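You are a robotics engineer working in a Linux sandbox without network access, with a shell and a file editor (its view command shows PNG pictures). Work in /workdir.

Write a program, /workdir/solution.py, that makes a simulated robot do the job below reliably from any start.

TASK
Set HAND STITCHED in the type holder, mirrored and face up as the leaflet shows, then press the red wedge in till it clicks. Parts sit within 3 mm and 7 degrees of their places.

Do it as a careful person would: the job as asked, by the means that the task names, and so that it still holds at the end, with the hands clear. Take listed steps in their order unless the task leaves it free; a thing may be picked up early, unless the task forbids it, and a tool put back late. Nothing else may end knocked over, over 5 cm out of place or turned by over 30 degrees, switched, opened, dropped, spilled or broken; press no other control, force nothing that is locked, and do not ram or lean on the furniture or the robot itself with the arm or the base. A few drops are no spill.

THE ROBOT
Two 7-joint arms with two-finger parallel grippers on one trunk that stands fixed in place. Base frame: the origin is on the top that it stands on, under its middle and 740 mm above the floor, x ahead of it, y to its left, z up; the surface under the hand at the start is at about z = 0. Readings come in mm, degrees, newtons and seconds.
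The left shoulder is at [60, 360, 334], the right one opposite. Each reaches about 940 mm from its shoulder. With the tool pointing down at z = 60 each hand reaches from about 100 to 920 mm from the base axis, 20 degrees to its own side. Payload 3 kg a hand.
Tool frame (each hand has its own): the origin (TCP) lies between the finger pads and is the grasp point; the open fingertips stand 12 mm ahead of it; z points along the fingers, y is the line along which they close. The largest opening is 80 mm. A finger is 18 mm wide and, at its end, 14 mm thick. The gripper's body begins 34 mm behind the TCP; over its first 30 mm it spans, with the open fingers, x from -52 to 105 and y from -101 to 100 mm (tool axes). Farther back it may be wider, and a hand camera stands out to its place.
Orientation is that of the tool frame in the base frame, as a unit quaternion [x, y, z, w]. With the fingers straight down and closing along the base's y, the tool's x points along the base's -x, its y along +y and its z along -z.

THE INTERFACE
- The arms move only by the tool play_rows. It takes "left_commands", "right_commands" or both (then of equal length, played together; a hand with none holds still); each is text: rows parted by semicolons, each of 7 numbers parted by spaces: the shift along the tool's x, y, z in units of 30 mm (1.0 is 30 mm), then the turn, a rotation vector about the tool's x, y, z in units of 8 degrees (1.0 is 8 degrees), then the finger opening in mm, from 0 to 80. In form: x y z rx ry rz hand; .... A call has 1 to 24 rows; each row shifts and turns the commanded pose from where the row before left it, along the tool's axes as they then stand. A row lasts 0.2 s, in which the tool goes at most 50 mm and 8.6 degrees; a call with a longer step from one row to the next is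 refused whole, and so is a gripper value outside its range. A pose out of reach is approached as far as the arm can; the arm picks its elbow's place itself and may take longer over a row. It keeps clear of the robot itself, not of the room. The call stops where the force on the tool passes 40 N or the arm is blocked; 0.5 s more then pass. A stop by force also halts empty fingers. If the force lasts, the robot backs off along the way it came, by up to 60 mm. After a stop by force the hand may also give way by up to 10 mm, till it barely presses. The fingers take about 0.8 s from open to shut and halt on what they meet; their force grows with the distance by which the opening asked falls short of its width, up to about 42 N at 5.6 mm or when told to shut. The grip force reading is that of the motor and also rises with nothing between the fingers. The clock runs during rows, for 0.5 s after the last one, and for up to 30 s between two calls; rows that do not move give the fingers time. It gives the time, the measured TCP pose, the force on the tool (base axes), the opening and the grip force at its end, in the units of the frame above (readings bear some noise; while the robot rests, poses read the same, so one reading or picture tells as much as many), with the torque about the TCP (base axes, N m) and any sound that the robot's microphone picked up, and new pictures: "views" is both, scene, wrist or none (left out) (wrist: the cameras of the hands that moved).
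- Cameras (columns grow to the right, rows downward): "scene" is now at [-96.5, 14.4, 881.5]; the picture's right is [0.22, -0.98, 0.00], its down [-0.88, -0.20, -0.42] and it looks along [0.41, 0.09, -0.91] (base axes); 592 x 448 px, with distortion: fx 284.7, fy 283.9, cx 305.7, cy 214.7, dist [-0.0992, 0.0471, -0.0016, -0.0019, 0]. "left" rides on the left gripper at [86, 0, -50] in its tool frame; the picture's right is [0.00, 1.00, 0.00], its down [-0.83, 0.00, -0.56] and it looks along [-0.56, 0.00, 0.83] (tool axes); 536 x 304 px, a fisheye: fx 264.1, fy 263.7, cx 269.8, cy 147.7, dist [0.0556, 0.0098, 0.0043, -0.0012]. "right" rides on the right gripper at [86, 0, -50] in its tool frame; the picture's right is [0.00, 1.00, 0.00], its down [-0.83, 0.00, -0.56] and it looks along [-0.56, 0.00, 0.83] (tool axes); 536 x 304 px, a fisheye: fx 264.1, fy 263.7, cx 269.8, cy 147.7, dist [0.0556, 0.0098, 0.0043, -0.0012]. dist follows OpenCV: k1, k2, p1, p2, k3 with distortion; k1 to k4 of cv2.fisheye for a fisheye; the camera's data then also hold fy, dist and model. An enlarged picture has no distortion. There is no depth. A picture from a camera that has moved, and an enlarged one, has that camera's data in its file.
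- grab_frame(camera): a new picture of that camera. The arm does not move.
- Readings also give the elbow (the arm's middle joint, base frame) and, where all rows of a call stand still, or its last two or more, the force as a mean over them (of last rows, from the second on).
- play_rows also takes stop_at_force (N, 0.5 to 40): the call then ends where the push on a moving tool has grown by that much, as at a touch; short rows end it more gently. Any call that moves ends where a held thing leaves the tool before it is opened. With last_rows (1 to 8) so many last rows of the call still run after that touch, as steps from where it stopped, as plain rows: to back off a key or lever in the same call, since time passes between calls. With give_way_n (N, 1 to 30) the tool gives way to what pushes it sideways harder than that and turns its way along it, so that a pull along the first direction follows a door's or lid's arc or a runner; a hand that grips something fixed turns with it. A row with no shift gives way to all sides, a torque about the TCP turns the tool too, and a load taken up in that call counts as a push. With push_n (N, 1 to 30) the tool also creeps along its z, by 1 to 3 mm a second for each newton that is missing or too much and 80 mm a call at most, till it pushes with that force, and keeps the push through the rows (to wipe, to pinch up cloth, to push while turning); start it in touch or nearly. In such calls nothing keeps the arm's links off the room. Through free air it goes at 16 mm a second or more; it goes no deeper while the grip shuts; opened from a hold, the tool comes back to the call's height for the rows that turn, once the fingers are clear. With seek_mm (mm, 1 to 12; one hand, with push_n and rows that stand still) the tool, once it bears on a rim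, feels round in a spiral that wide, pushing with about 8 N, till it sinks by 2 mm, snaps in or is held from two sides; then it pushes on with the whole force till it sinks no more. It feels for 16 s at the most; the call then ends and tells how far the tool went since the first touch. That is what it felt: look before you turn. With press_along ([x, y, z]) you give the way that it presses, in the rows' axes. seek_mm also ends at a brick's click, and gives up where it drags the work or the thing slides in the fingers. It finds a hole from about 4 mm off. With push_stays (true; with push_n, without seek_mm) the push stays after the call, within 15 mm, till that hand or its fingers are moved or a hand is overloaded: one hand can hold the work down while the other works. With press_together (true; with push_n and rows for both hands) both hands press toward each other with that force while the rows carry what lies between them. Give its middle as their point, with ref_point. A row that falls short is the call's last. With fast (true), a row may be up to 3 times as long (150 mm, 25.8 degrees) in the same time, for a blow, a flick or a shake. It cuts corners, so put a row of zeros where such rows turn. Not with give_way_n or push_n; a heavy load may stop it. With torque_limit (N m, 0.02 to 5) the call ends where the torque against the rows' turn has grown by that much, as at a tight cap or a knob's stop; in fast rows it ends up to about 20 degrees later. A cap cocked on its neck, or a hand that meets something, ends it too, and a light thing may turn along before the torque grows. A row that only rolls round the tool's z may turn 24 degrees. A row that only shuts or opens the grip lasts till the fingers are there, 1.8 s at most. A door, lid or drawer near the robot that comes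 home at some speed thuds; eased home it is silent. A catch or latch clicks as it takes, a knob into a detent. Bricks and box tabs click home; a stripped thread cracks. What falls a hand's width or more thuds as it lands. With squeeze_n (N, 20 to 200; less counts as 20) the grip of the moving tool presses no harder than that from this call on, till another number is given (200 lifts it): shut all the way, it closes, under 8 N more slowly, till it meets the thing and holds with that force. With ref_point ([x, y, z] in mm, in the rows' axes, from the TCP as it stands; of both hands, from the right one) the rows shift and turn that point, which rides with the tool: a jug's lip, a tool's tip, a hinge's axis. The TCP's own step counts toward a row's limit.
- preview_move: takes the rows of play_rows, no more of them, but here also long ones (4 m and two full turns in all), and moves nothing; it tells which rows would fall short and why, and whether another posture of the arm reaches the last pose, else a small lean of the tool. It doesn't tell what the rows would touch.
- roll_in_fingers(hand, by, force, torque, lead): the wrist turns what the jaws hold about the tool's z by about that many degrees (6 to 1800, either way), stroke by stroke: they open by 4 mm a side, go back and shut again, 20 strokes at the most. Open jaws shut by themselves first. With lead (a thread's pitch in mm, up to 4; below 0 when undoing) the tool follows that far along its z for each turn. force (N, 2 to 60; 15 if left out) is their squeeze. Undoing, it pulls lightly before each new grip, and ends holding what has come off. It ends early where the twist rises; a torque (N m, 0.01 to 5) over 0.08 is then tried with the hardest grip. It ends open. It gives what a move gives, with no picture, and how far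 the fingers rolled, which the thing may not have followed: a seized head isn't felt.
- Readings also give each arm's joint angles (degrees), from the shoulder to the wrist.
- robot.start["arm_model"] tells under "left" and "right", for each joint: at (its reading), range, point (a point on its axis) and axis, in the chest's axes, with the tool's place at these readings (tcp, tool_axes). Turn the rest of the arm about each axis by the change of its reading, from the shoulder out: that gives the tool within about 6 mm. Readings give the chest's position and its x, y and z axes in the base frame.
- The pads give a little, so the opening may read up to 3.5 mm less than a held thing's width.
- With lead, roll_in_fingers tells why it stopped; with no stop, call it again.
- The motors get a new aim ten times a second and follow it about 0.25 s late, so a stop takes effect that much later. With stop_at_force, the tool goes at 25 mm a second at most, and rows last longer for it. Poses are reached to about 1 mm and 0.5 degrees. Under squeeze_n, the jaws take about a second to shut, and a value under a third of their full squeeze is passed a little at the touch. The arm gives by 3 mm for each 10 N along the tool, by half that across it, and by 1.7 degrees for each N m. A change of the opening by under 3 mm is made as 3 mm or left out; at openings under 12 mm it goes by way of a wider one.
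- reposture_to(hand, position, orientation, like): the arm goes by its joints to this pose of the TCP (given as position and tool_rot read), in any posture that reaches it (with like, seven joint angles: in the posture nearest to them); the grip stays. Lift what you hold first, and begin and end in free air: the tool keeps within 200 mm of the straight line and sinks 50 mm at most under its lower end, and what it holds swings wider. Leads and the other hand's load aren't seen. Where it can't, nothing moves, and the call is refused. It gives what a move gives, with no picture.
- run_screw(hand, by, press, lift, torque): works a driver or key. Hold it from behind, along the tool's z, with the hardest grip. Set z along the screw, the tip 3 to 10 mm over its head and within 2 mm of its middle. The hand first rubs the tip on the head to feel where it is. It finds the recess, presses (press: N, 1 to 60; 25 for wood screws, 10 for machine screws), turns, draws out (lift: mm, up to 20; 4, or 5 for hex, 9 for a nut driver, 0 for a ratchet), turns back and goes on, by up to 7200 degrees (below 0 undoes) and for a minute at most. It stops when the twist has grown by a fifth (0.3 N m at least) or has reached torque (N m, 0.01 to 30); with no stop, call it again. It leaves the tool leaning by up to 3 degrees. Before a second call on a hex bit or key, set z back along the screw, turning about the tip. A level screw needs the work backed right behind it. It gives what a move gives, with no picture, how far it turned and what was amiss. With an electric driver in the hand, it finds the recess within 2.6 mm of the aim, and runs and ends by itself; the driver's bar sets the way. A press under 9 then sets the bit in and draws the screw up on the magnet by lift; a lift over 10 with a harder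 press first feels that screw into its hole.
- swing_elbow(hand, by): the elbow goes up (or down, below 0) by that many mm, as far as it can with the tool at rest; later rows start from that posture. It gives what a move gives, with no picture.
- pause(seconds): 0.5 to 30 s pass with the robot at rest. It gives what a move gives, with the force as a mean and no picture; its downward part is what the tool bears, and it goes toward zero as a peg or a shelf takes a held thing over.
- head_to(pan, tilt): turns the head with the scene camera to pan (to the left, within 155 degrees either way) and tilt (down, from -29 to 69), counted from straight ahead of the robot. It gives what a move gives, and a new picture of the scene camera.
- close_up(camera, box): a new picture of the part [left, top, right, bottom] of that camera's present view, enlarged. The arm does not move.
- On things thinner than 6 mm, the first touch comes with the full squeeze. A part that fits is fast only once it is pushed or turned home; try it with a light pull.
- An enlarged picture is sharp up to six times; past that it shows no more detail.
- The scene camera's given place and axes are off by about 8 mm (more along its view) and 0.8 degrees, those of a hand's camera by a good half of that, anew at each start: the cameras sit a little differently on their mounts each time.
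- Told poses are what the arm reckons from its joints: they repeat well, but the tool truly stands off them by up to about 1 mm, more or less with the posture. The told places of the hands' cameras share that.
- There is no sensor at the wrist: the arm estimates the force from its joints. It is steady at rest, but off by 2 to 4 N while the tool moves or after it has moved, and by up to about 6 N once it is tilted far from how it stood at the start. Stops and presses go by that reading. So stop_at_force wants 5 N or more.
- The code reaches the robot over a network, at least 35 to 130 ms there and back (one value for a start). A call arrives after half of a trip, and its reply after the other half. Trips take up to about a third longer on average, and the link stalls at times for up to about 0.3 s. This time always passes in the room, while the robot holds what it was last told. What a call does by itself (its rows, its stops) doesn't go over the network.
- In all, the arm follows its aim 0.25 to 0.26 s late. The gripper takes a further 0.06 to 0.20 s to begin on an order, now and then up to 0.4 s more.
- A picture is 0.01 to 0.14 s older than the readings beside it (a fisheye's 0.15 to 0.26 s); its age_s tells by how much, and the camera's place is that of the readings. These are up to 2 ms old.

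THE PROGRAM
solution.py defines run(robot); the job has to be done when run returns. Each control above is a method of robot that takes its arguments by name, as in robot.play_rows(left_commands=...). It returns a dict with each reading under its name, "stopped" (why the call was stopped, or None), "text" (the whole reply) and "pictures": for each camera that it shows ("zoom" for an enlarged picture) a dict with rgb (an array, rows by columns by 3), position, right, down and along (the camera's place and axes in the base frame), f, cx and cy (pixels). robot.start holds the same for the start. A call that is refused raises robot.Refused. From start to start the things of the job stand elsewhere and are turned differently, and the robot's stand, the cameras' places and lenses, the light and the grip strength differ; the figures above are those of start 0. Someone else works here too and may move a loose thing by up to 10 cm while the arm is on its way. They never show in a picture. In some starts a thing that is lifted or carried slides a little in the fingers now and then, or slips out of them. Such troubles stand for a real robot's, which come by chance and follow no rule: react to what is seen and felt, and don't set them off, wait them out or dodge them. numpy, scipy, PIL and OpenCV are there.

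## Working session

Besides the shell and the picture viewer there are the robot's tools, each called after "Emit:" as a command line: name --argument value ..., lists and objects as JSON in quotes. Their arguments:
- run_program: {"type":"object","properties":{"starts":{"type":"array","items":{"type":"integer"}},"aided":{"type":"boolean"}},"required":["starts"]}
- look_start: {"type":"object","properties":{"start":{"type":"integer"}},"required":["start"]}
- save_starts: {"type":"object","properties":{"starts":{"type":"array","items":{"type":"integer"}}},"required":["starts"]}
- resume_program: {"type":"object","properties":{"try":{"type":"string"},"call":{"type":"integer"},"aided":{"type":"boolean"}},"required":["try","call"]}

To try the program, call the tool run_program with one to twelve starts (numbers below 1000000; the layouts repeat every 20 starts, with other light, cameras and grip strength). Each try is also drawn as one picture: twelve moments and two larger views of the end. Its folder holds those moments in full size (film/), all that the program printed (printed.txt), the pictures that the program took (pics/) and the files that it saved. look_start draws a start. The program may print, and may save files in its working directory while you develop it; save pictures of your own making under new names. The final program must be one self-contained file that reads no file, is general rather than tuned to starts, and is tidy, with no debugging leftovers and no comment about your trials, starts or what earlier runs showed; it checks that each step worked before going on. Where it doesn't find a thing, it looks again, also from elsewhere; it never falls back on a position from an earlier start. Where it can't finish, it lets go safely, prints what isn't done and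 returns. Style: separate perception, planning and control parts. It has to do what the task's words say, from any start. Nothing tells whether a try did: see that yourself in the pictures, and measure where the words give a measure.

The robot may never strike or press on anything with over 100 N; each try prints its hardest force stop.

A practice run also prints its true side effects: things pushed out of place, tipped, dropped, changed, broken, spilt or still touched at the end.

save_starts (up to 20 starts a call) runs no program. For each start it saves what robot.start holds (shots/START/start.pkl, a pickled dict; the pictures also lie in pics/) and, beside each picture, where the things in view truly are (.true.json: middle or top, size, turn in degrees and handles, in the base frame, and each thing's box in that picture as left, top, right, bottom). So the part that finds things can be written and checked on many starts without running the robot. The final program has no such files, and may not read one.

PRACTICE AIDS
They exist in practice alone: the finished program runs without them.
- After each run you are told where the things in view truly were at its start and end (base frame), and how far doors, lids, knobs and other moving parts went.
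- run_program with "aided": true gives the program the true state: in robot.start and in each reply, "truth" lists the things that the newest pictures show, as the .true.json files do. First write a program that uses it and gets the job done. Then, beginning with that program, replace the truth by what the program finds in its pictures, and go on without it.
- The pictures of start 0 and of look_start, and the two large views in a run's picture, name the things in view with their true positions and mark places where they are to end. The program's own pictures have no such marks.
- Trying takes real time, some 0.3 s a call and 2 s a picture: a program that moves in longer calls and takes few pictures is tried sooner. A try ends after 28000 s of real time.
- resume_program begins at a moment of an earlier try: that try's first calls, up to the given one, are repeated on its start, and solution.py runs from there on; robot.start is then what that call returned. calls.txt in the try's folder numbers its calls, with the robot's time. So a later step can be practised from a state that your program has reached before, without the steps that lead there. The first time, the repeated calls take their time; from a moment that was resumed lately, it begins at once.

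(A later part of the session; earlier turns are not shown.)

```bash
cd /workdir && python3 - <<'E'
import json
for s in range(20):
    th={}
    for c in ('scene','left','right'):
        for t in json.load(open(f'shots/{s}/pics/000_{c}.true.json'))['things']:
            th[(t['name'],tuple(t['centre']))]=t
    out=[]
    for k,t in sorted(th.items()):
        n=t['name']
        if n.startswith('letter'): n=n.split()[1].upper()
        elif n.startswith('spacer'): n='_'
        elif n.startswith('locking'): n='W'
        else: continue
        out.append(f"{n}({t['centre'][0]:.0f},{t['centre'][1]:.0f},{t['centre'][2]:.0f},{t['yaw']:.0f}{'/'+str(t['tilt']) if t['tilt'] else ''})")
    print(s,' '.join(out))
E
cat > solution.py <<'E'
import numpy as np, pickle
def run(robot):
    print(robot.start.get('truth'))
    r=robot.close_up(camera='scene',box=[270,70,420,190])
    r=robot.close_up(camera='scene',box=[300,170,400,260])
    r=robot.close_up(camera='scene',box=[200,165,300,240])
    r=robot.close_up(camera='scene',box=[350,195,450,270])
    print({k:(v if k!='rgb' else v.shape) for k,v in r['pictures']['zoom'].items()})
    print(r['text'])
E
```

```text
0 A(287,267,17,-80) C(326,-219,17,-61) D(230,363,17,-84) D(337,271,17,-82) E(345,-255,17,-90) H(245,-255,17,92) H(329,370,17,-80) I(345,-155,17,-96) N(237,263,17,97) S(245,-155,17,-88) T(233,313,17,-86) T(295,-155,17,-95) _(279,367,15,-80) _(295,-255,15,-87) _(333,321,15,3)
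1 A(283,334,17,-85) C(334,-123,17,29) D(333,334,17,-87) E(344,-154,17,-90) H(333,434,17,-85) I(333,-55,17,130) P(283,384,17,-95) _(283,434,15,-85) _(333,384,15,-2)
2 A(277,239,17,-93) C(344,-217,17,-84) D(243,345,17,-97) D(327,231,17,-95) E(345,-267,17,-89) H(245,-269,17,93) H(342,330,17,-93) I(349,-186,17,-122) N(228,246,17,84) S(242,-169,17,-86) T(235,296,17,-99) T(292,-168,17,-94) _(292,337,15,-93) _(295,-268,15,-86) _(334,280,15,-10)
3 A(304,277,17,-84) C(321,-219,17,163) D(255,378,17,-88) D(354,277,17,-86) E(366,-273,17,168) H(247,-276,17,100) H(355,377,17,-84) N(254,278,17,93) S(363,-240,17,-23) T(255,328,17,-90) T(283,-170,17,-87) W(241,-226,19,92) _(297,-269,15,-80) _(305,377,15,-84) _(355,327,15,-1)
4 A(302,306,17,-81) C(354,-176,17,173) D(246,403,17,-85) D(352,309,17,-83) E(339,-212,17,-93) H(346,409,17,-81) I(366,-135,17,-108) N(252,303,17,96) P(299,356,17,-91) T(249,353,17,-87) _(296,406,15,-81) _(349,359,15,2)
5 A(308,308,17,-85) C(342,-171,17,-59) D(260,409,17,-89) D(358,308,17,-87) E(369,-227,17,-20) H(245,-205,17,92) H(360,408,17,-85) I(345,-105,17,-96) N(258,309,17,92) S(245,-105,17,-88) T(259,359,17,-91) T(293,-121,17,39) _(295,-205,15,-87) _(310,408,15,-85) _(359,358,15,-2)
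6 A(301,268,17,-79) C(328,-190,17,-40) D(350,273,17,-81) E(357,-274,17,-6) H(341,372,17,-79) I(357,-193,17,3) L(295,-205,17,-86) P(296,318,17,-89) T(295,-155,17,-95) _(291,367,15,-79) _(295,-255,15,-87) _(346,322,15,4)
7 A(306,264,17,-89) C(348,-212,17,-92) D(265,368,17,-93) D(356,260,17,-91) E(342,-262,17,-97) H(261,-232,17,-23) H(365,360,17,-89) I(341,-173,17,53) N(257,268,17,88) S(254,-151,17,-94) T(261,318,17,-95) T(304,-157,17,-102) _(292,-256,15,-94) _(315,364,15,-89) _(360,310,15,-6)
8 A(290,246,17,-84) C(366,-223,17,-111) D(240,346,17,-88) D(340,246,17,-86) E(345,-255,17,-90) H(340,346,17,-84) I(345,-155,17,-96) N(240,246,17,93) P(290,296,17,-94) T(240,296,17,-90) T(295,-155,17,-95) _(290,346,15,-84) _(340,296,15,-1)
9 A(292,235,17,-81) C(329,-206,17,-139) D(237,332,17,-85) D(342,237,17,-83) E(345,-255,17,-90) H(245,-255,17,92) H(337,337,17,-81) I(345,-155,17,-96) N(242,232,17,96) S(245,-155,17,-88) T(239,282,17,-88) T(295,-155,17,-95) _(287,335,15,-81) _(295,-255,15,-87) _(339,287,15,2)
10 A(293,260,17,-85) C(331,-194,17,-159) D(244,360,17,-89) D(343,259,17,-87) E(310,-277,17,-115) H(245,-255,17,92) H(344,359,17,-85) I(345,-155,17,-96) N(243,260,17,92) S(245,-155,17,-88) T(244,310,17,-91) T(295,-155,17,-95) _(286,-239,15,-167) _(294,360,15,-85) _(344,309,15,-2)
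11 A(296,266,17,-89) C(331,-188,17,-119) D(254,370,17,-93) D(346,262,17,-91) E(345,-255,17,-90) H(245,-255,17,92) H(354,362,17,-89) I(345,-155,17,-96) N(246,270,17,88) S(260,-150,17,8) T(250,320,17,-95) T(329,-222,17,169) _(282,-250,15,-42) _(304,366,15,-89) _(350,312,15,-6)
12 A(301,252,17,-81) C(363,-217,17,96) D(247,350,17,-86) D(351,255,17,-84) E(331,-265,17,43) H(299,-278,17,-6) H(347,355,17,-82) I(358,-168,17,87) N(251,250,17,95) T(249,300,17,-88) T(278,-159,17,114) _(297,352,15,-82) _(325,-175,15,-13) _(349,305,15,1)
13 A(291,262,17,-83) C(345,-205,17,-86) D(238,361,17,-87) D(341,263,17,-85) E(345,-255,17,-90) H(245,-255,17,92) H(338,363,17,-83) I(345,-155,17,-96) N(241,261,17,94) S(253,-173,17,-62) T(239,311,17,-89) T(295,-155,17,-95) _(288,362,15,-83) _(308,-272,15,151) _(339,313,15,0)
14 A(307,261,17,-93) C(348,-225,17,32) D(272,367,17,-97) D(357,253,17,-95) E(345,-255,17,-90) H(371,352,17,-93) I(345,-155,17,-96) N(258,268,17,84) S(245,-155,17,-88) T(265,318,17,-99) T(295,-155,17,-95) _(295,-255,15,-87) _(322,360,15,-93) _(364,303,15,-10)
15 A(307,311,17,-84) C(346,-162,17,-85) D(257,411,17,-88) D(357,311,17,-86) E(346,-212,17,-90) H(357,411,17,-84) I(358,-116,17,7) N(257,311,17,93) P(307,361,17,-94) T(257,361,17,-90) T(295,-113,17,-95) _(296,-213,15,-87) _(307,411,15,-84) _(357,361,15,-1)
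16 A(298,365,17,-91) C(342,-123,17,-91) D(261,470,17,-95) D(348,359,17,-93) E(350,-170,17,42) H(253,-164,17,-57) H(360,458,17,-91) I(338,-82,17,146) N(249,371,17,86) T(255,420,17,-97) T(284,-70,17,-115) _(287,-168,15,-93) _(310,464,15,-91) _(354,408,15,-8)
17 A(284,262,17,-81) C(364,-204,17,36) D(228,359,17,-85) D(333,265,17,-83) E(325,-269,17,18) H(327,365,17,-81) H(342,-236,17,136) I(349,-164,17,-104) N(234,259,17,96) S(249,-274,17,-25) T(231,309,17,-87) T(315,-173,17,70) _(277,362,15,-81) _(281,-242,15,14) _(330,315,15,2)
18 A(277,131,17,-96) C(345,-305,17,-86) D(250,239,17,-100) D(326,121,17,-98) E(248,-341,17,11) H(249,-375,17,-95) H(347,218,17,-96) I(345,-255,17,-96) N(229,142,17,81) S(245,-255,17,-88) T(239,190,17,-103) T(295,-255,17,-95) _(298,229,15,-96) _(322,-376,15,169) _(337,169,15,-13)
19 A(298,163,17,-77) C(367,-302,17,-131) D(236,256,17,-81) D(348,169,17,-79) E(328,-340,17,1) H(245,-355,17,92) H(335,268,17,-77) I(329,-272,17,-1) N(249,156,17,100) S(245,-255,17,-88) T(242,206,17,-83) T(292,-273,17,-153) _(286,262,15,-77) _(293,-378,15,3) _(342,219,15,6)
```

Emit:
run_program --starts '[0]' --aided true

```text
start 0: the program ran to its end; ended at 0 s after 4 calls; force stops 0; side effects: none; picture: runs/003_start0/film.png
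truly, at the start (base frame, mm): type holder middle [320.0, -8.0, 13.0], turned -1.0 degrees; spacer block middle [295.0, -255.0, 15.0], turned -87.0 degrees; letter d type middle [230.0, 363.0, 17.0], turned -84.0 degrees; letter e type middle [345.0, -255.0, 17.0], turned -90.0 degrees; letter h type middle [245.0, -255.0, 17.0], turned 92.0 degrees; letter c type middle [326.0, -219.0, 17.0], turned -61.0 degrees; letter t type middle [295.0, -155.0, 17.0], turned -95.0 degrees; letter i type middle [345.0, -155.0, 17.0], turned -96.0 degrees; letter t type middle [233.0, 313.0, 17.0], turned -86.0 degrees; letter s type middle [245.0, -155.0, 17.0], turned -88.0 degrees; spacer block middle [279.0, 367.0, 15.0], turned -80.0 degrees; letter d type middle [337.0, 271.0, 17.0], turned -82.0 degrees; letter n type middle [237.0, 263.0, 17.0], turned 97.0 degrees; letter a type middle [287.0, 267.0, 17.0], turned -80.0 degrees; letter h type middle [329.0, 370.0, 17.0], turned -80.0 degrees; spacer block middle [333.0, 321.0, 15.0], turned 3.0 degrees
truly, at the end (base frame, mm): type holder middle [320.0, -8.0, 13.0], turned -1.0 degrees; spacer block middle [295.0, -255.0, 15.0], turned -87.0 degrees; letter d type middle [230.0, 363.0, 17.0], turned -84.0 degrees; letter e type middle [345.0, -255.0, 17.0], turned -90.0 degrees; letter h type middle [245.0, -255.0, 17.0], turned 92.0 degrees; letter c type middle [326.0, -219.0, 17.0], turned -61.0 degrees; letter t type middle [295.0, -155.0, 17.0], turned -95.0 degrees; letter i type middle [345.0, -155.0, 17.0], turned -96.0 degrees; letter t type middle [233.0, 313.0, 17.0], turned -86.0 degrees; letter s type middle [245.0, -155.0, 17.0], turned -88.0 degrees; spacer block middle [279.0, 367.0, 15.0],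 turned -80.0 degrees; letter d type middle [337.0, 271.0, 17.0], turned -82.0 degrees; letter n type middle [237.0, 263.0, 17.0], turned 97.0 degrees; letter a type middle [287.0, 267.0, 17.0], turned -80.0 degrees; letter h type middle [329.0, 370.0, 17.0], turned -80.0 degrees; spacer block middle [333.0, 321.0, 15.0], turned 3.0 degrees
', 'centre': [320.0, -8.0, 13.0], 'size': [255.0, 56.0, 25.0], 'yaw': -1.0, 'tilt': 0, 'foot_top_z': [0.0, 25.0]}, {'name': 'spacer block', 'centre': [295.0, -255.0, 15.0], 'size': [11.0, 16.0, 20.0], 'yaw': -87.0, 'tilt': 0, 'foot_top_z': [5.0, 25.0]}, {'name': 'letter d type', 'centre': [230.0, 363.0, 17.0], 'size': [14.0, 16.0, 23.0], 'yaw': -84.0, 'tilt': 0, 'foot_top_z': [5.0, 28.0]}, {'name': 'letter e type', 'centre': [345.0, -255.0, 17.0], 'size': [14.0, 16.0, 23.0], 'yaw': -90.0, 'tilt': 0, 'foot_top_z': [5.0, 28.0]}, {'name': 'letter h type', 'centre': [245.0, -255.0, 17.0], 'size': [14.0, 16.0, 23.0], 'yaw': 92.0, 'tilt': 0, 'foot_top_z': [5.0, 28.0]}, {'name': 'letter c type', 'centre': [326.0, -219.0, 17.0], 'size': [14.0, 16.0, 23.0], 'yaw': -61.0, 'tilt': 0, 'foot_top_z': [5.0, 28.0]}, {'name': 'letter t type', 'centre': [295.0, -155.0, 17.0], 'size': [14.0, 16.0, 23.0], 'yaw': -95.0, 'tilt': 0, 'foot_top_z': [5.0, 28.0]}, {'name': 'letter i type', 'centre': [345.0, -155.0, 17.0], 'size': [9.0, 16.0, 23.0], 'yaw': -96.0, 'tilt': 0, 'foot_top_z': [5.0, 28.0]}, {'name': 'letter t type', 'centre': [233.0, 313.0, 17.0], 'size': [14.0, 16.0, 23.0], 'yaw': -86.0, 'tilt': 0, 'foot_top_z': [5.0, 28.0]}, {'name': 'letter s type', 'centre': [245.0, -155.0, 17.0], 'size': [14.0, 16.0, 23.0], 'yaw': -88.0, 'tilt': 0, 'foot_top_z': [5.0, 28.0]}, {'name': 'spacer block', 'centre': [279.0, 367.0, 15.0], 'size': [11.0, 16.0, 20.0], 'yaw':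 -80.0, 'tilt': 0, 'foot_top_z': [5.0, 25.0]}, {'name': 'letter d type', 'centre': [337.0, 271.0, 17.0], 'size': [14.0, 16.0, 23.0], 'yaw': -82.0, 'tilt': 0, 'foot_top_z': [5.0, 28.0]}, {'name': 'letter n type', 'centre': [237.0, 263.0, 17.0], 'size': [14.0, 16.0, 23.0], 'yaw': 97.0, 'tilt': 0, 'foot_top_z': [5.0, 28.0]}, {'name': 'letter a type', 'centre': [287.0, 267.0, 17.0], 'size': [14.0, 16.0, 23.0], 'yaw': -80.0, 'tilt': 0, 'foot_top_z': [5.0, 28.0]}, {'name': 'letter h type', 'centre': [329.0, 370.0, 17.0], 'size': [14.0, 16.0, 23.0], 'yaw': -80.0, 'tilt': 0, 'foot_top_z': [5.0, 28.0]}, {'name': 'spacer block', 'centre': [333.0, 321.0, 15.0], 'size': [11.0, 16.0, 20.0], 'yaw': 3.0, 'tilt': 0, 'foot_top_z': [5.0, 25.0]}]
{'position': array([-96.5,  14.4, 881.5]), 'right': array([ 0.2218, -0.9751,  0.    ]), 'down': array([-0.884 , -0.2011, -0.422 ]), 'along': array([ 0.4115,  0.0936, -0.9066]), 'f': 1615.7, 'cx': -252.7, 'cy': 119.8, 'age_s': 0.024, 'rgb': (450, 592, 3)}
5.68 times; it has an f, cx and cy of its own
```

```bash
cd /workdir && ls runs/003_start0 runs/003_start0/*/; cat runs/003_start0/calls.txt; cat > mont.py <<'E'
import sys, cv2, numpy as np
def mont(files,out,cols=2,scale=1.0,label=True):
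    ims=[cv2.imread(f) if isinstance(f,str) else f for f in files]
    h=max(i.shape[0] for i in ims); w=max(i.shape[1] for i in ims)
    cells=[]
    for f,i in zip(files,ims):
        c=np.zeros((h,w,3),np.uint8); c[:i.shape[0],:i.shape[1]]=i
        if scale!=1: c=cv2.resize(c,None,fx=scale,fy=scale,interpolation=cv2.INTER_AREA if scale<1 else cv2.INTER_CUBIC)
        if label and isinstance(f,str): cv2.putText(c,f.split('/')[-1][:-4],(3,14),0,0.45,(0,255,255),1)
        cells.append(c)
    while len(cells)%cols: cells.append(cells[0]*0)
    cv2.imwrite(out,np.vstack([np.hstack(cells[i:i+cols]) for i in range(0,len(cells),cols)]))
if __name__=='__main__':
    mont(sys.argv[4:],sys.argv[1],int(sys.argv[2]),float(sys.argv[3]))
E
python3 mont.py v.png 2 1 runs/003_start0/pics/*zoom*.png
```

```text
runs/003_start0:
calls.txt
film
film.png
pics
printed.txt
solution.py

runs/003_start0/film/:
00_0s.png
01_0s.png
02_0s.png
03_0s.png
04_0s.png
05_0s.png
06_0s.png
07_0s.png
08_0s.png
09_0s.png
10_0s.png
11_0s.png

runs/003_start0/pics/:
000_left.json
000_left.png
000_right.json
000_right.png
000_scene.json
000_scene.png
001_zoom.json
001_zoom.png
002_zoom.json
002_zoom.png
003_zoom.json
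003_zoom.png
004_zoom.json
004_zoom.png
1 0.1 s close_up
2 0.1 s close_up
3 0.2 s close_up
4 0.3 s close_up
```

View /workdir/v.png

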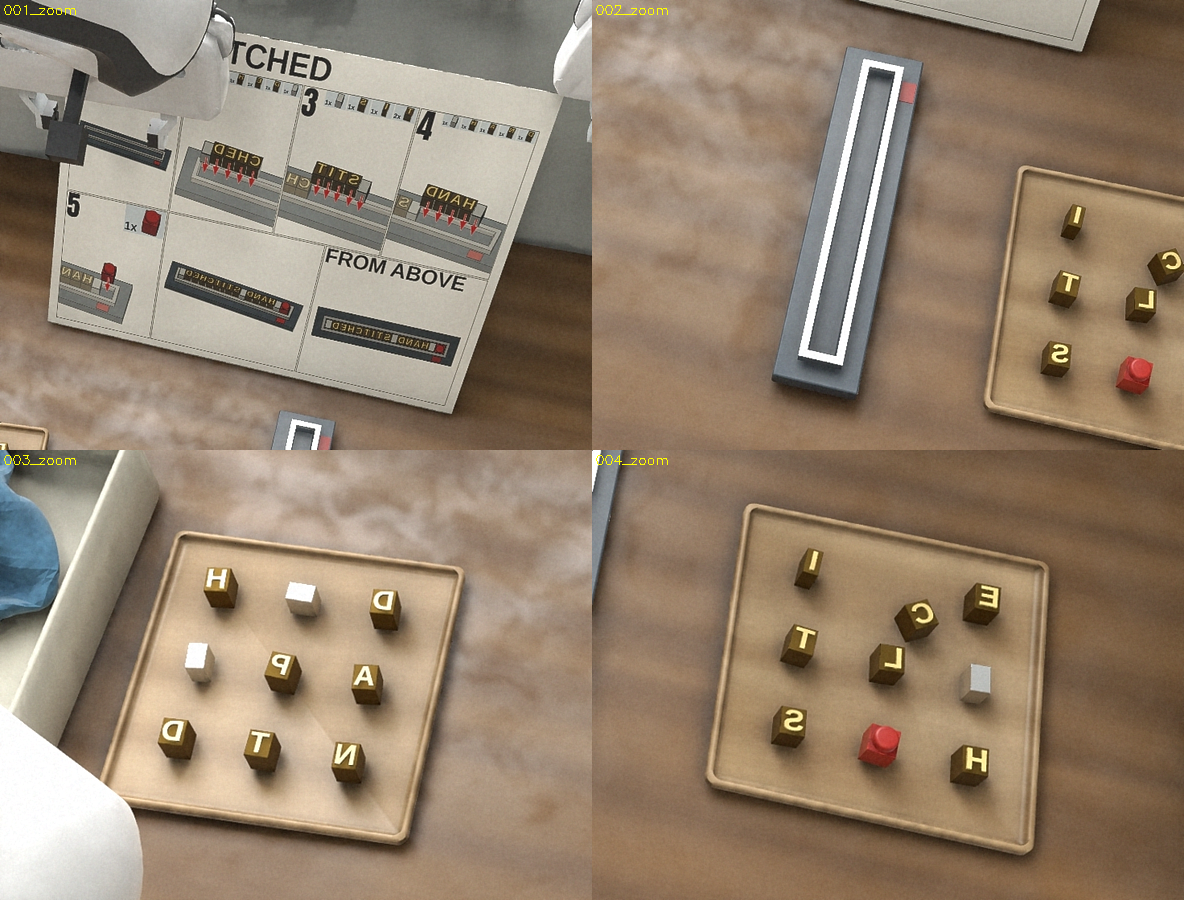

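```bash
mkdir -p /workdir/dev && cd /workdir && cat > dev/base.py <<'E'
import numpy as np, pickle, time, cv2
from scipy.spatial.transform import Rotation as Rot
np.set_printoptions(precision=2, suppress=True, linewidth=200)
DOWN=np.diag([-1.,1,-1])
def Rz(d): return Rot.from_euler('z',d,degrees=True).as_matrix()
def Ry(d): return Rot.from_euler('y',d,degrees=True).as_matrix()
def Rx(d): return Rot.from_euler('x',d,degrees=True).as_matrix()
def tool(yaw,pitch=0,roll=0): return Rz(yaw)@Ry(-pitch)@Rx(roll)@DOWN
class Dev:
    def __init__(s,robot):
        s.r=robot; s.last=dict(robot.start); s.gap={h:robot.start[h+'_finger_gap'] for h in('left','right')}; s.log=[]
    def upd(s,r):
        s.last.update(r); return r
    def pose(s,h): return np.array(s.last[h+'_position'],float),Rot.from_quat(s.last[h+'_tool_rot']).as_matrix()
    def rows(s,p0,R0,p1,R1,gap,step=40,turn=8,still=1):
        rv=Rot.from_matrix(R0.T@R1).as_rotvec()
        n=int(max(1,np.ceil(np.linalg.norm(p1-p0)/step),np.ceil(np.degrees(np.linalg.norm(rv))/turn)))
        out=[];R=R0
        for i in range(n):
            d=R.T@(p1-p0)/n/30
            out.append(' '.join(f'{v:.5f}' for v in [*d,*(np.degrees(rv)/n/8),gap]))
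            R=R@Rot.from_rotvec(rv/n).as_matrix()
        return out+[f'0 0 0 0 0 0 {gap}']*still
    def go(s,h,p,R=None,gap=None,step=40,turn=8,still=1,v=True,**kw):
        p0,R0=s.pose(h); p=np.array(p,float)
        if R is None: R=R0
        if gap is not None: s.gap[h]=gap
        rows=s.rows(p0,R0,p,R,s.gap[h],step,turn,still)
        for i in range(0,len(rows),24):
            r=s.upd(s.r.play_rows(**{h+'_commands':';'.join(rows[i:i+24])},**kw))
            if r['stopped']: break
        p1,R1=s.pose(h)
        if v: print(h,'go',p,'err',p1-p,np.degrees(Rot.from_matrix(R1@R.T).as_rotvec()),'F',r[h+'_contact_force'],'gap',r[h+'_finger_gap'],r[h+'_grip_force'],'q',r[h+'_joint angles'],r['stopped'] or '', r.get('sound',''))
        return r
    def snap(s,h,box=None,tag=''):
        if box is None: r=s.r.grab_frame(camera=h); pic=r['pictures'][h]
        else: r=s.r.close_up(camera=h,box=[int(b) for b in box]); pic=r['pictures']['zoom']
        s.log.append(dict(tag=tag,hand=h,pic=pic,box=box,pose=s.pose(h) if h!='scene' else None,q=s.last.get(h+'_joint angles'),gap=s.last.get(h+'_finger_gap'),truth=r.get('truth')))
        return pic
    def save(s,name='log.pkl'): pickle.dump(s.log,open(name,'wb'))
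E
cat > dev/e1.py <<'E'
def run(robot):
    d=Dev(robot)
    d.go('left',[450,330,330],tool(0))
    d.go('right',[450,-233,330],tool(0))
    r=d.go('right',[420,40,270],tool(0,20))
    print(r['text'])
    d.snap('right')
    for box in ([90,30,268,131],[268,30,446,131],[90,120,268,221],[268,120,446,221],[180,120,358,221]):
        d.snap('right',box)
    d.go('right',[380,-8,150],tool(0,-20),gap=20)
    d.snap('right')
    d.snap('right',[180,50,358,151])
    d.snap('right',[180,203,358,304])
    d.go('right',[400,-20,90],tool(90,0),gap=0)
    d.snap('right')
    d.snap('right',[180,50,358,151])
    d.snap('right',[180,203,358,304])
    d.save()
E
cat dev/base.py dev/e1.py > solution.py
```

```text
(no output)
```

Emit:
run_program --starts '[0]'

```text
start 0: the program ran to its end; ended at 12 s after 17 calls; force stops 0; side effects: none; picture: runs/004_start0/film.png
truly, at the start (base frame, mm): type holder middle [320.0, -8.0, 13.0], turned -1.0 degrees; spacer block middle [295.0, -255.0, 15.0], turned -87.0 degrees; letter d type middle [230.0, 363.0, 17.0], turned -84.0 degrees; letter e type middle [345.0, -255.0, 17.0], turned -90.0 degrees; letter h type middle [245.0, -255.0, 17.0], turned 92.0 degrees; letter c type middle [326.0, -219.0, 17.0], turned -61.0 degrees; letter t type middle [295.0, -155.0, 17.0], turned -95.0 degrees; letter i type middle [345.0, -155.0, 17.0], turned -96.0 degrees; letter t type middle [233.0, 313.0, 17.0], turned -86.0 degrees; letter s type middle [245.0, -155.0, 17.0], turned -88.0 degrees; spacer block middle [279.0, 367.0, 15.0], turned -80.0 degrees; letter d type middle [337.0, 271.0, 17.0], turned -82.0 degrees; letter n type middle [237.0, 263.0, 17.0], turned 97.0 degrees; letter a type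 middle [287.0, 267.0, 17.0], turned -80.0 degrees; letter h type middle [329.0, 370.0, 17.0], turned -80.0 degrees; spacer block middle [333.0, 321.0, 15.0], turned 3.0 degrees
truly, at the end (base frame, mm): type holder middle [320.0, -8.0, 13.0], turned -1.0 degrees; spacer block middle [295.0, -255.0, 15.0], turned -87.0 degrees; letter d type middle [230.0, 363.0, 17.0], turned -84.0 degrees; letter e type middle [345.0, -255.0, 17.0], turned -90.0 degrees; letter h type middle [245.0, -255.0, 17.0], turned 92.0 degrees; letter c type middle [326.0, -219.0, 17.0], turned -61.0 degrees; letter t type middle [295.0, -155.0, 17.0], turned -95.0 degrees; letter i type middle [345.0, -155.0, 17.0], turned -96.0 degrees; letter t type middle [233.0, 313.0, 17.0], turned -86.0 degrees; letter s type middle [245.0, -155.0, 17.0], turned -88.0 degrees; spacer block middle [279.0, 367.0, 15.0], turned -80.0 degrees; letter d type middle [337.0, 271.0, 17.0], turned -82.0 degrees; letter n type middle [237.0, 263.0, 17.0], turned 97.0 degrees; letter a type middle [287.0, 267.0, 17.0], turned -80.0 degrees; letter h type middle [329.0, 370.0, 17.0], turned -80.0 degrees; spacer block middle [333.0, 321.0, 15.0], turned 3.0 degrees
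left go [450. 330. 330.] err [-0.2 -0.2 -0.3] [-0.11 -0.11 -0.11] F [-0.6, -0.6, -0.4] gap 80.0 0.0 q [7.3, -27.5, -2.7, 146.8, -1.4, 60.6, 5.5]  
right go [ 450. -233.  330.] err [-0.5 -0.9  0.3] [0. 0. 0.] F [-0.3, -1.4, 0.7] gap 80.0 0.1 q [10.1, -24.1, 7.3, 143.6, 3.4, 60.3, 15.1]  
right go [420.  40. 270.] err [0.2 0.5 0.3] [ 0.   -0.15  0.  ] F [0.3, -0.3, -0.7] gap 80.0 0.0 q [12.5, -2.5, 38.0, 134.5, -23.8, 36.8, 68.5]  
t: 5.9
left_position: [450.1, 330.0, 329.5]
left_tool_rot: [0.001, 1.0, 0.0, 0.001]
left_contact_force: [-0.1, -0.7, 0.0]
left_wrist_torque: [0.23, 0.21, -0.17]
left_finger_gap: 80.0
left_grip_force: 0.0
left_joint angles: [7.3, -27.4, -2.7, 146.7, -1.4, 60.7, 5.5]
left_elbow: [-10.8, 373.0, 652.1]
right_position: [420.2, 40.5, 270.3]
right_tool_rot: [0.0, 0.985, 0.0, 0.175]
right_contact_force: [0.3, -0.3, -0.7]
right_wrist_torque: [0.02, -0.08, 0.07]
right_finger_gap: 80.0
right_grip_force: 0.0
right_joint angles: [12.5, -2.5, 38.0, 134.5, -23.8, 36.8, 68.5]
right_elbow: [99.1, -299.1, 652.9]
right joints allow a turn about the tool's z of: [50.0, -270.0]
chest position: [-0.2, 0.1, 334.2]
chest axes: [[1.0, 0.0001, 0.0], [-0.0001, 1.0, 0.0], [0.0, 0.0, 1.0]]
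head pan, tilt: [12.8, 65.0]
right go [380.  -8. 150.] err [-0.1 -0.2  0. ] [0.13 0.39 0.09] F [-0.9, -0.9, -1.2] gap 20.2 0.1 q [8.3, 14.4, 35.3, 131.3, 7.3, 51.9, 38.6]  
right go [400. -20.  90.] err [ 0.3 -0.8 -0.4] [-0.   -0.16 -0.16] F [-1.1, -1.0, -1.4] gap 0.0 31.1 q [5.0, 20.0, 36.3, 139.9, -27.6, 26.2, -25.2]
```

```bash
cd /workdir && ls runs/004_start0/pics/*.png; python3 mont.py v.png 2 1.5 runs/004_start0/pics/00[1-6]*.png;  python3 mont.py v2.png 3 1.1 runs/004_start0/pics/00[7-9]*.png runs/004_start0/pics/01*.png
```

```text
runs/004_start0/pics/000_left.png
runs/004_start0/pics/000_right.png
runs/004_start0/pics/000_scene.png
runs/004_start0/pics/005_right.png
runs/004_start0/pics/006_zoom.png
runs/004_start0/pics/007_zoom.png
runs/004_start0/pics/008_zoom.png
runs/004_start0/pics/009_zoom.png
runs/004_start0/pics/010_zoom.png
runs/004_start0/pics/012_right.png
runs/004_start0/pics/013_zoom.png
runs/004_start0/pics/014_zoom.png
runs/004_start0/pics/017_right.png
runs/004_start0/pics/018_zoom.png
runs/004_start0/pics/019_zoom.png
```

View /workdir/v.png

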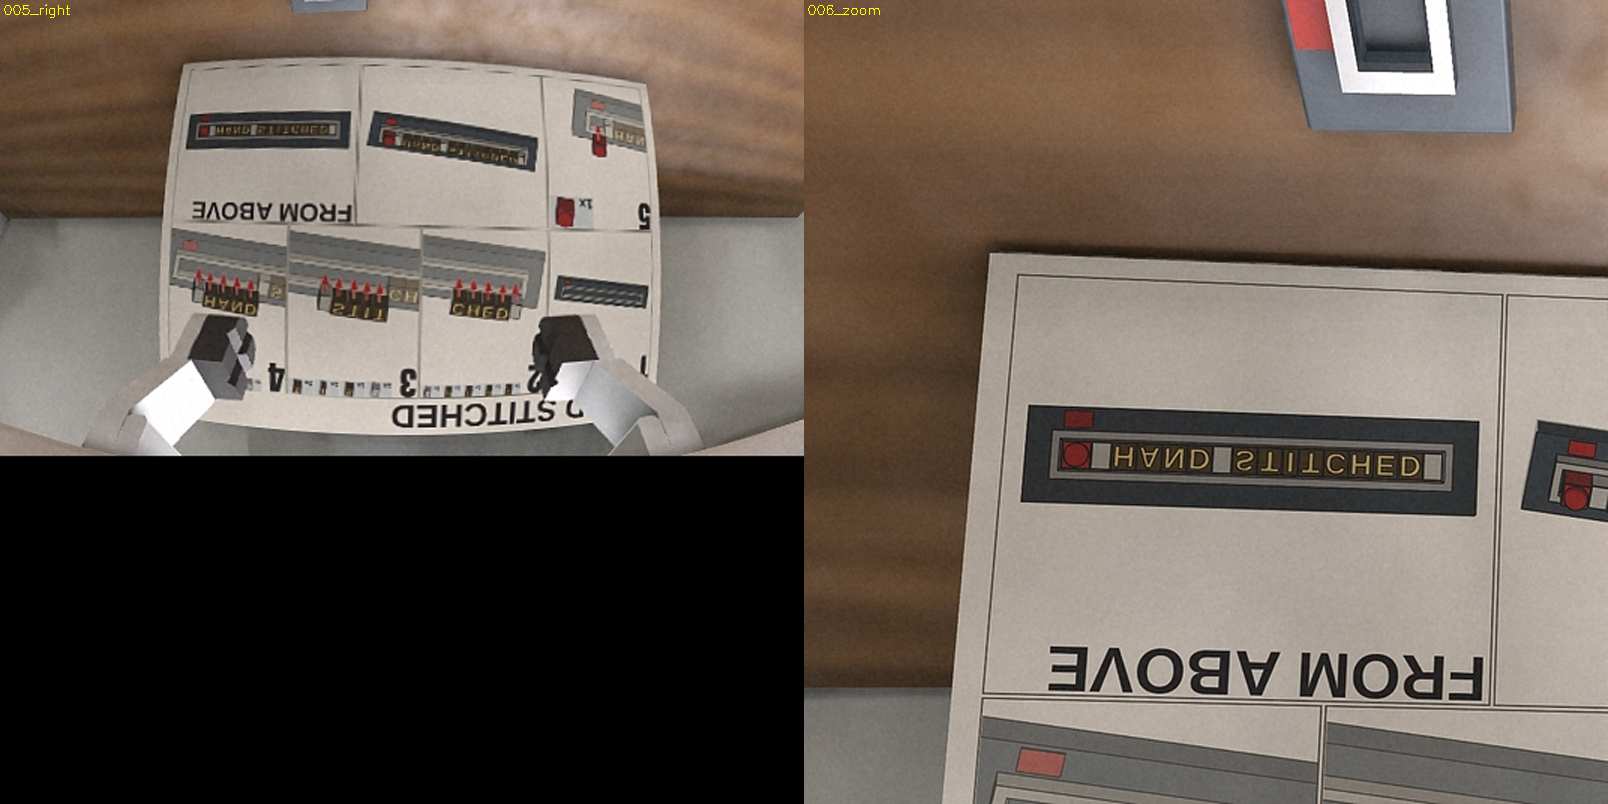

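View /workdir/v2.png

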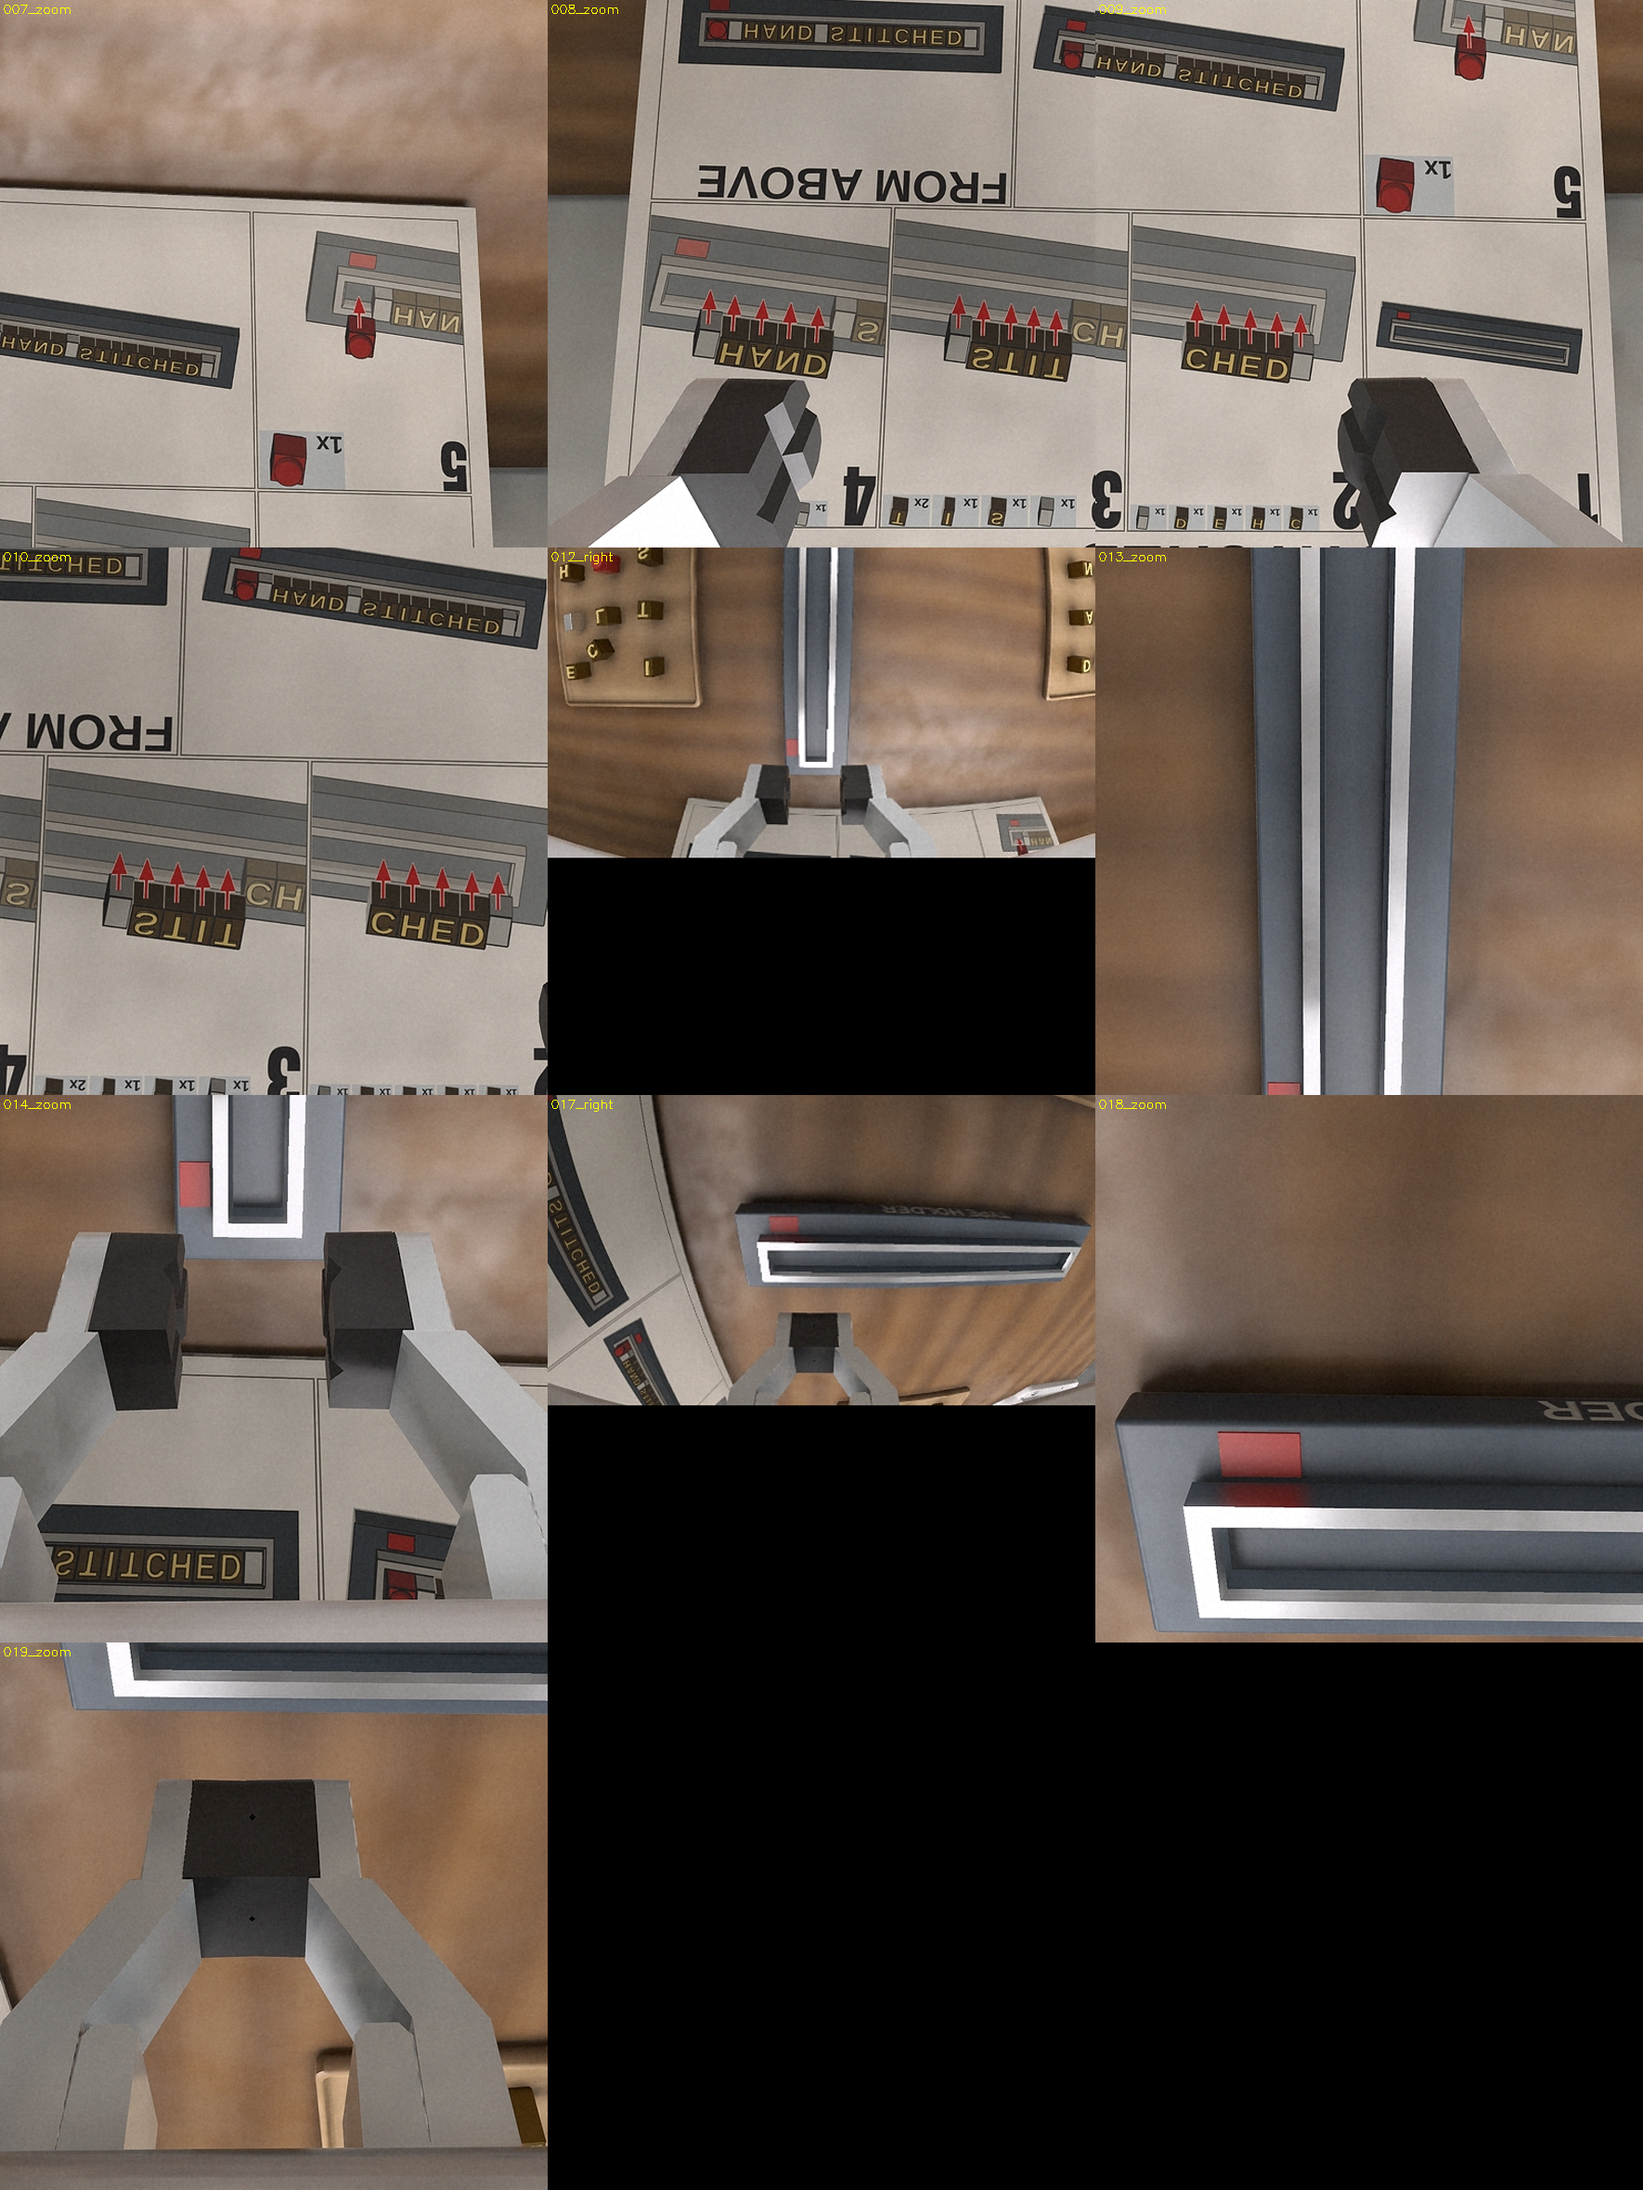

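Emit:
run_program --starts '[0]'

```text
start 0: the program ran to its end; ended at 46 s after 32 calls; force stops 0; side effects: none; picture: runs/005_start0/film.png
truly, at the start (base frame, mm): type holder middle [320.0, -8.0, 13.0], turned -1.0 degrees; spacer block middle [295.0, -255.0, 15.0], turned -87.0 degrees; letter d type middle [230.0, 363.0, 17.0], turned -84.0 degrees; letter e type middle [345.0, -255.0, 17.0], turned -90.0 degrees; letter h type middle [245.0, -255.0, 17.0], turned 92.0 degrees; letter c type middle [326.0, -219.0, 17.0], turned -61.0 degrees; letter t type middle [295.0, -155.0, 17.0], turned -95.0 degrees; letter i type middle [345.0, -155.0, 17.0], turned -96.0 degrees; letter t type middle [233.0, 313.0, 17.0], turned -86.0 degrees; letter s type middle [245.0, -155.0, 17.0], turned -88.0 degrees; spacer block middle [279.0, 367.0, 15.0], turned -80.0 degrees; letter d type middle [337.0, 271.0, 17.0], turned -82.0 degrees; letter n type middle [237.0, 263.0, 17.0], turned 97.0 degrees; letter a type middle [287.0, 267.0, 17.0], turned -80.0 degrees; letter h type middle [329.0, 370.0, 17.0], turned -80.0 degrees; spacer block middle [333.0, 321.0, 15.0], turned 3.0 degrees
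truly, at the end (base frame, mm): type holder middle [320.0, -8.0, 13.0], turned -1.0 degrees; spacer block middle [295.0, -255.0, 15.0], turned -87.0 degrees; letter d type middle [230.0, 363.0, 17.0], turned -84.0 degrees; letter e type middle [345.0, -255.0, 17.0], turned -90.0 degrees; letter c type middle [326.0, -219.0, 17.0], turned -61.0 degrees; letter t type middle [295.0, -155.0, 17.0], turned -95.0 degrees; letter i type middle [345.0, -155.0, 17.0], turned -96.0 degrees; letter t type middle [233.0, 313.0, 17.0], turned -86.0 degrees; letter s type middle [245.0, -155.0, 17.0], turned -88.0 degrees; spacer block middle [279.0, 367.0, 15.0], turned -80.0 degrees; letter d type middle [337.0, 271.0, 17.0], turned -82.0 degrees; letter n type middle [237.0, 263.0, 17.0], turned 97.0 degrees; letter a type middle [287.0, 267.0, 17.0], turned -80.0 degrees; letter h type middle [329.0, 370.0, 17.0], turned -80.0 degrees; spacer block middle [333.0, 321.0, 15.0], turned 3.0 degrees; letter l type middle [295.0, -205.0, 17.0], turned -86.0 degrees
 [-0.8, 1.3, -1.5] gap 80.0 0.1 q [15.0, -11.7, 9.0, 152.2, 14.3, 68.3, 14.5]  
right go [ 295.   -205.1   195.65] err [ 0.1   0.1  -0.75] [-0.11 -0.12 -0.23] F [0.8, 0.8, 0.4] gap 80.0 0.0 q [29.1, -27.5, 13.5, 166.8, -11.2, 53.8, -41.6]  
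right go [ 246.07 -205.    168.48] err [5.23 0.4  2.22] [-1.26  1.26  6.77] F [-3.0, -0.7, -0.7] gap 80.0 0.1 q [-17.5, -98.6, 79.7, 173.8, 79.1, 100.6, -18.4]  
right go [ 295.   -156.07  168.48] err [-0.8   1.37  0.42] [-0.24  0.08  0.16] F [-0.8, -0.9, -0.3] gap 80.0 0.1 q [-25.5, -80.7, 79.8, 164.1, 77.3, 83.8, 80.1]  
right go [ 343.18 -196.5   168.48] err [-22.18  18.1    0.02] [-0.14  0.22 36.16] F [0.8, 0.0, -1.0] gap 80.0 0.1 q [-32.1, -74.0, 79.2, 163.2, 74.9, 77.9, 118.7]  
right go [ 236.55 -146.55  218.1 ] err [ 0.05 -0.05 -0.4 ] [ 0.08 -0.41 -0.18] F [-0.1, -0.6, -2.4] gap 80.0 0.0 q [-4.0, -74.1, 63.1, 169.2, 60.9, 78.8, 51.0]  
right go [ 295.   -236.13  183.02] err [-27.8   45.53  17.78] [-14.05  -5.79  22.24] F [0.1, 0.6, -1.5] gap 80.0 0.0 q [-30.3, -98.5, 69.8, 173.6, 83.9, 109.5, 46.1]  
right go [ 236.55 -146.55  218.1 ] err [-0.45  0.35  0.1 ] [-0.21  0.09 -0.28] F [1.9, -2.2, 0.4] gap 80.0 0.0 q [-12.4, -90.4, 68.4, 167.4, 68.8, 95.1, 44.6]  
right go [ 273.36 -226.64  192.96] err [ 0.34  0.14 -0.06] [ 0.18  0.26 -0.04] F [-0.6, -0.6, -0.5] gap 80.0 0.0 q [-20.8, -65.6, 65.0, 169.0, 52.8, 76.7, -52.9]  
right go [448.47 -10.    83.29] err [ 0.03 -0.7   0.81] [ 0.06 -0.09  0.22] F [0.3, -1.4, -1.3] gap 80.0 0.0 q [-86.8, -60.3, 113.2, 108.5, 64.3, 91.1, -2.6]  
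right go [400.43 -10.   110.59] err [ 0.47  0.1  -0.09] [ 0.11 -0.11 -0.23] F [1.1, 0.4, -0.7] gap 80.0 0.0 q [-56.1, -53.6, 104.1, 133.9, 69.6, 56.3, 1.1]  
right go [408.34 -19.43 110.59] err [-0.54  0.53 -0.49] [-0.1  -0.24 -0.07] F [-0.9, -1.2, -1.9] gap 80.0 0.0 q [-61.3, -42.4, 109.4, 135.2, 60.1, 46.8, -75.7]  
right go [228.34 -15.43 110.59] err [-0.04 -0.47  1.01] [-0.07  0.09 -0.23] F [-1.2, -0.9, 0.1] gap 80.0 0.0 q [-21.2, -37.2, 96.3, 153.7, 63.9, 42.1, -59.8]  
right go [325.28  21.94 193.  ] err [ 0.42  0.16 -0.3 ] [-0.09  0.1   0.32] F [0.2, -1.6, 0.9] gap 80.0 0.1 q [-49.7, -47.9, 101.1, 119.8, 29.8, 81.4, -48.9]  
right go [347.46  -8.   232.89] err [-0.26  0.3  -0.39] [-0.03  0.02 -0.11] F [0.0, -0.4, -1.9] gap 80.0 0.0 q [-58.1, -47.6, 89.3, 123.2, 55.3, 98.6, 5.5]  
right go [317.49  -3.66 215.04] err [ 0.71 -0.24  0.66] [0.46 0.07 0.02] F [-0.7, 0.4, -1.0] gap 80.0 0.0 q [-36.0, -62.5, 77.7, 145.0, 81.8, 85.1, 56.3]
```

```bash
cd /workdir && ls runs/005_start0; f=(runs/005_start0/pics/*zoom.png); python3 mont.py v.png 3 1 ${f[@]:0:6};  python3 mont.py v2.png 3 1 ${f[@]:7:6}
```

```text
calls.txt
film
film.png
log.pkl
pics
printed.txt
solution.py
```

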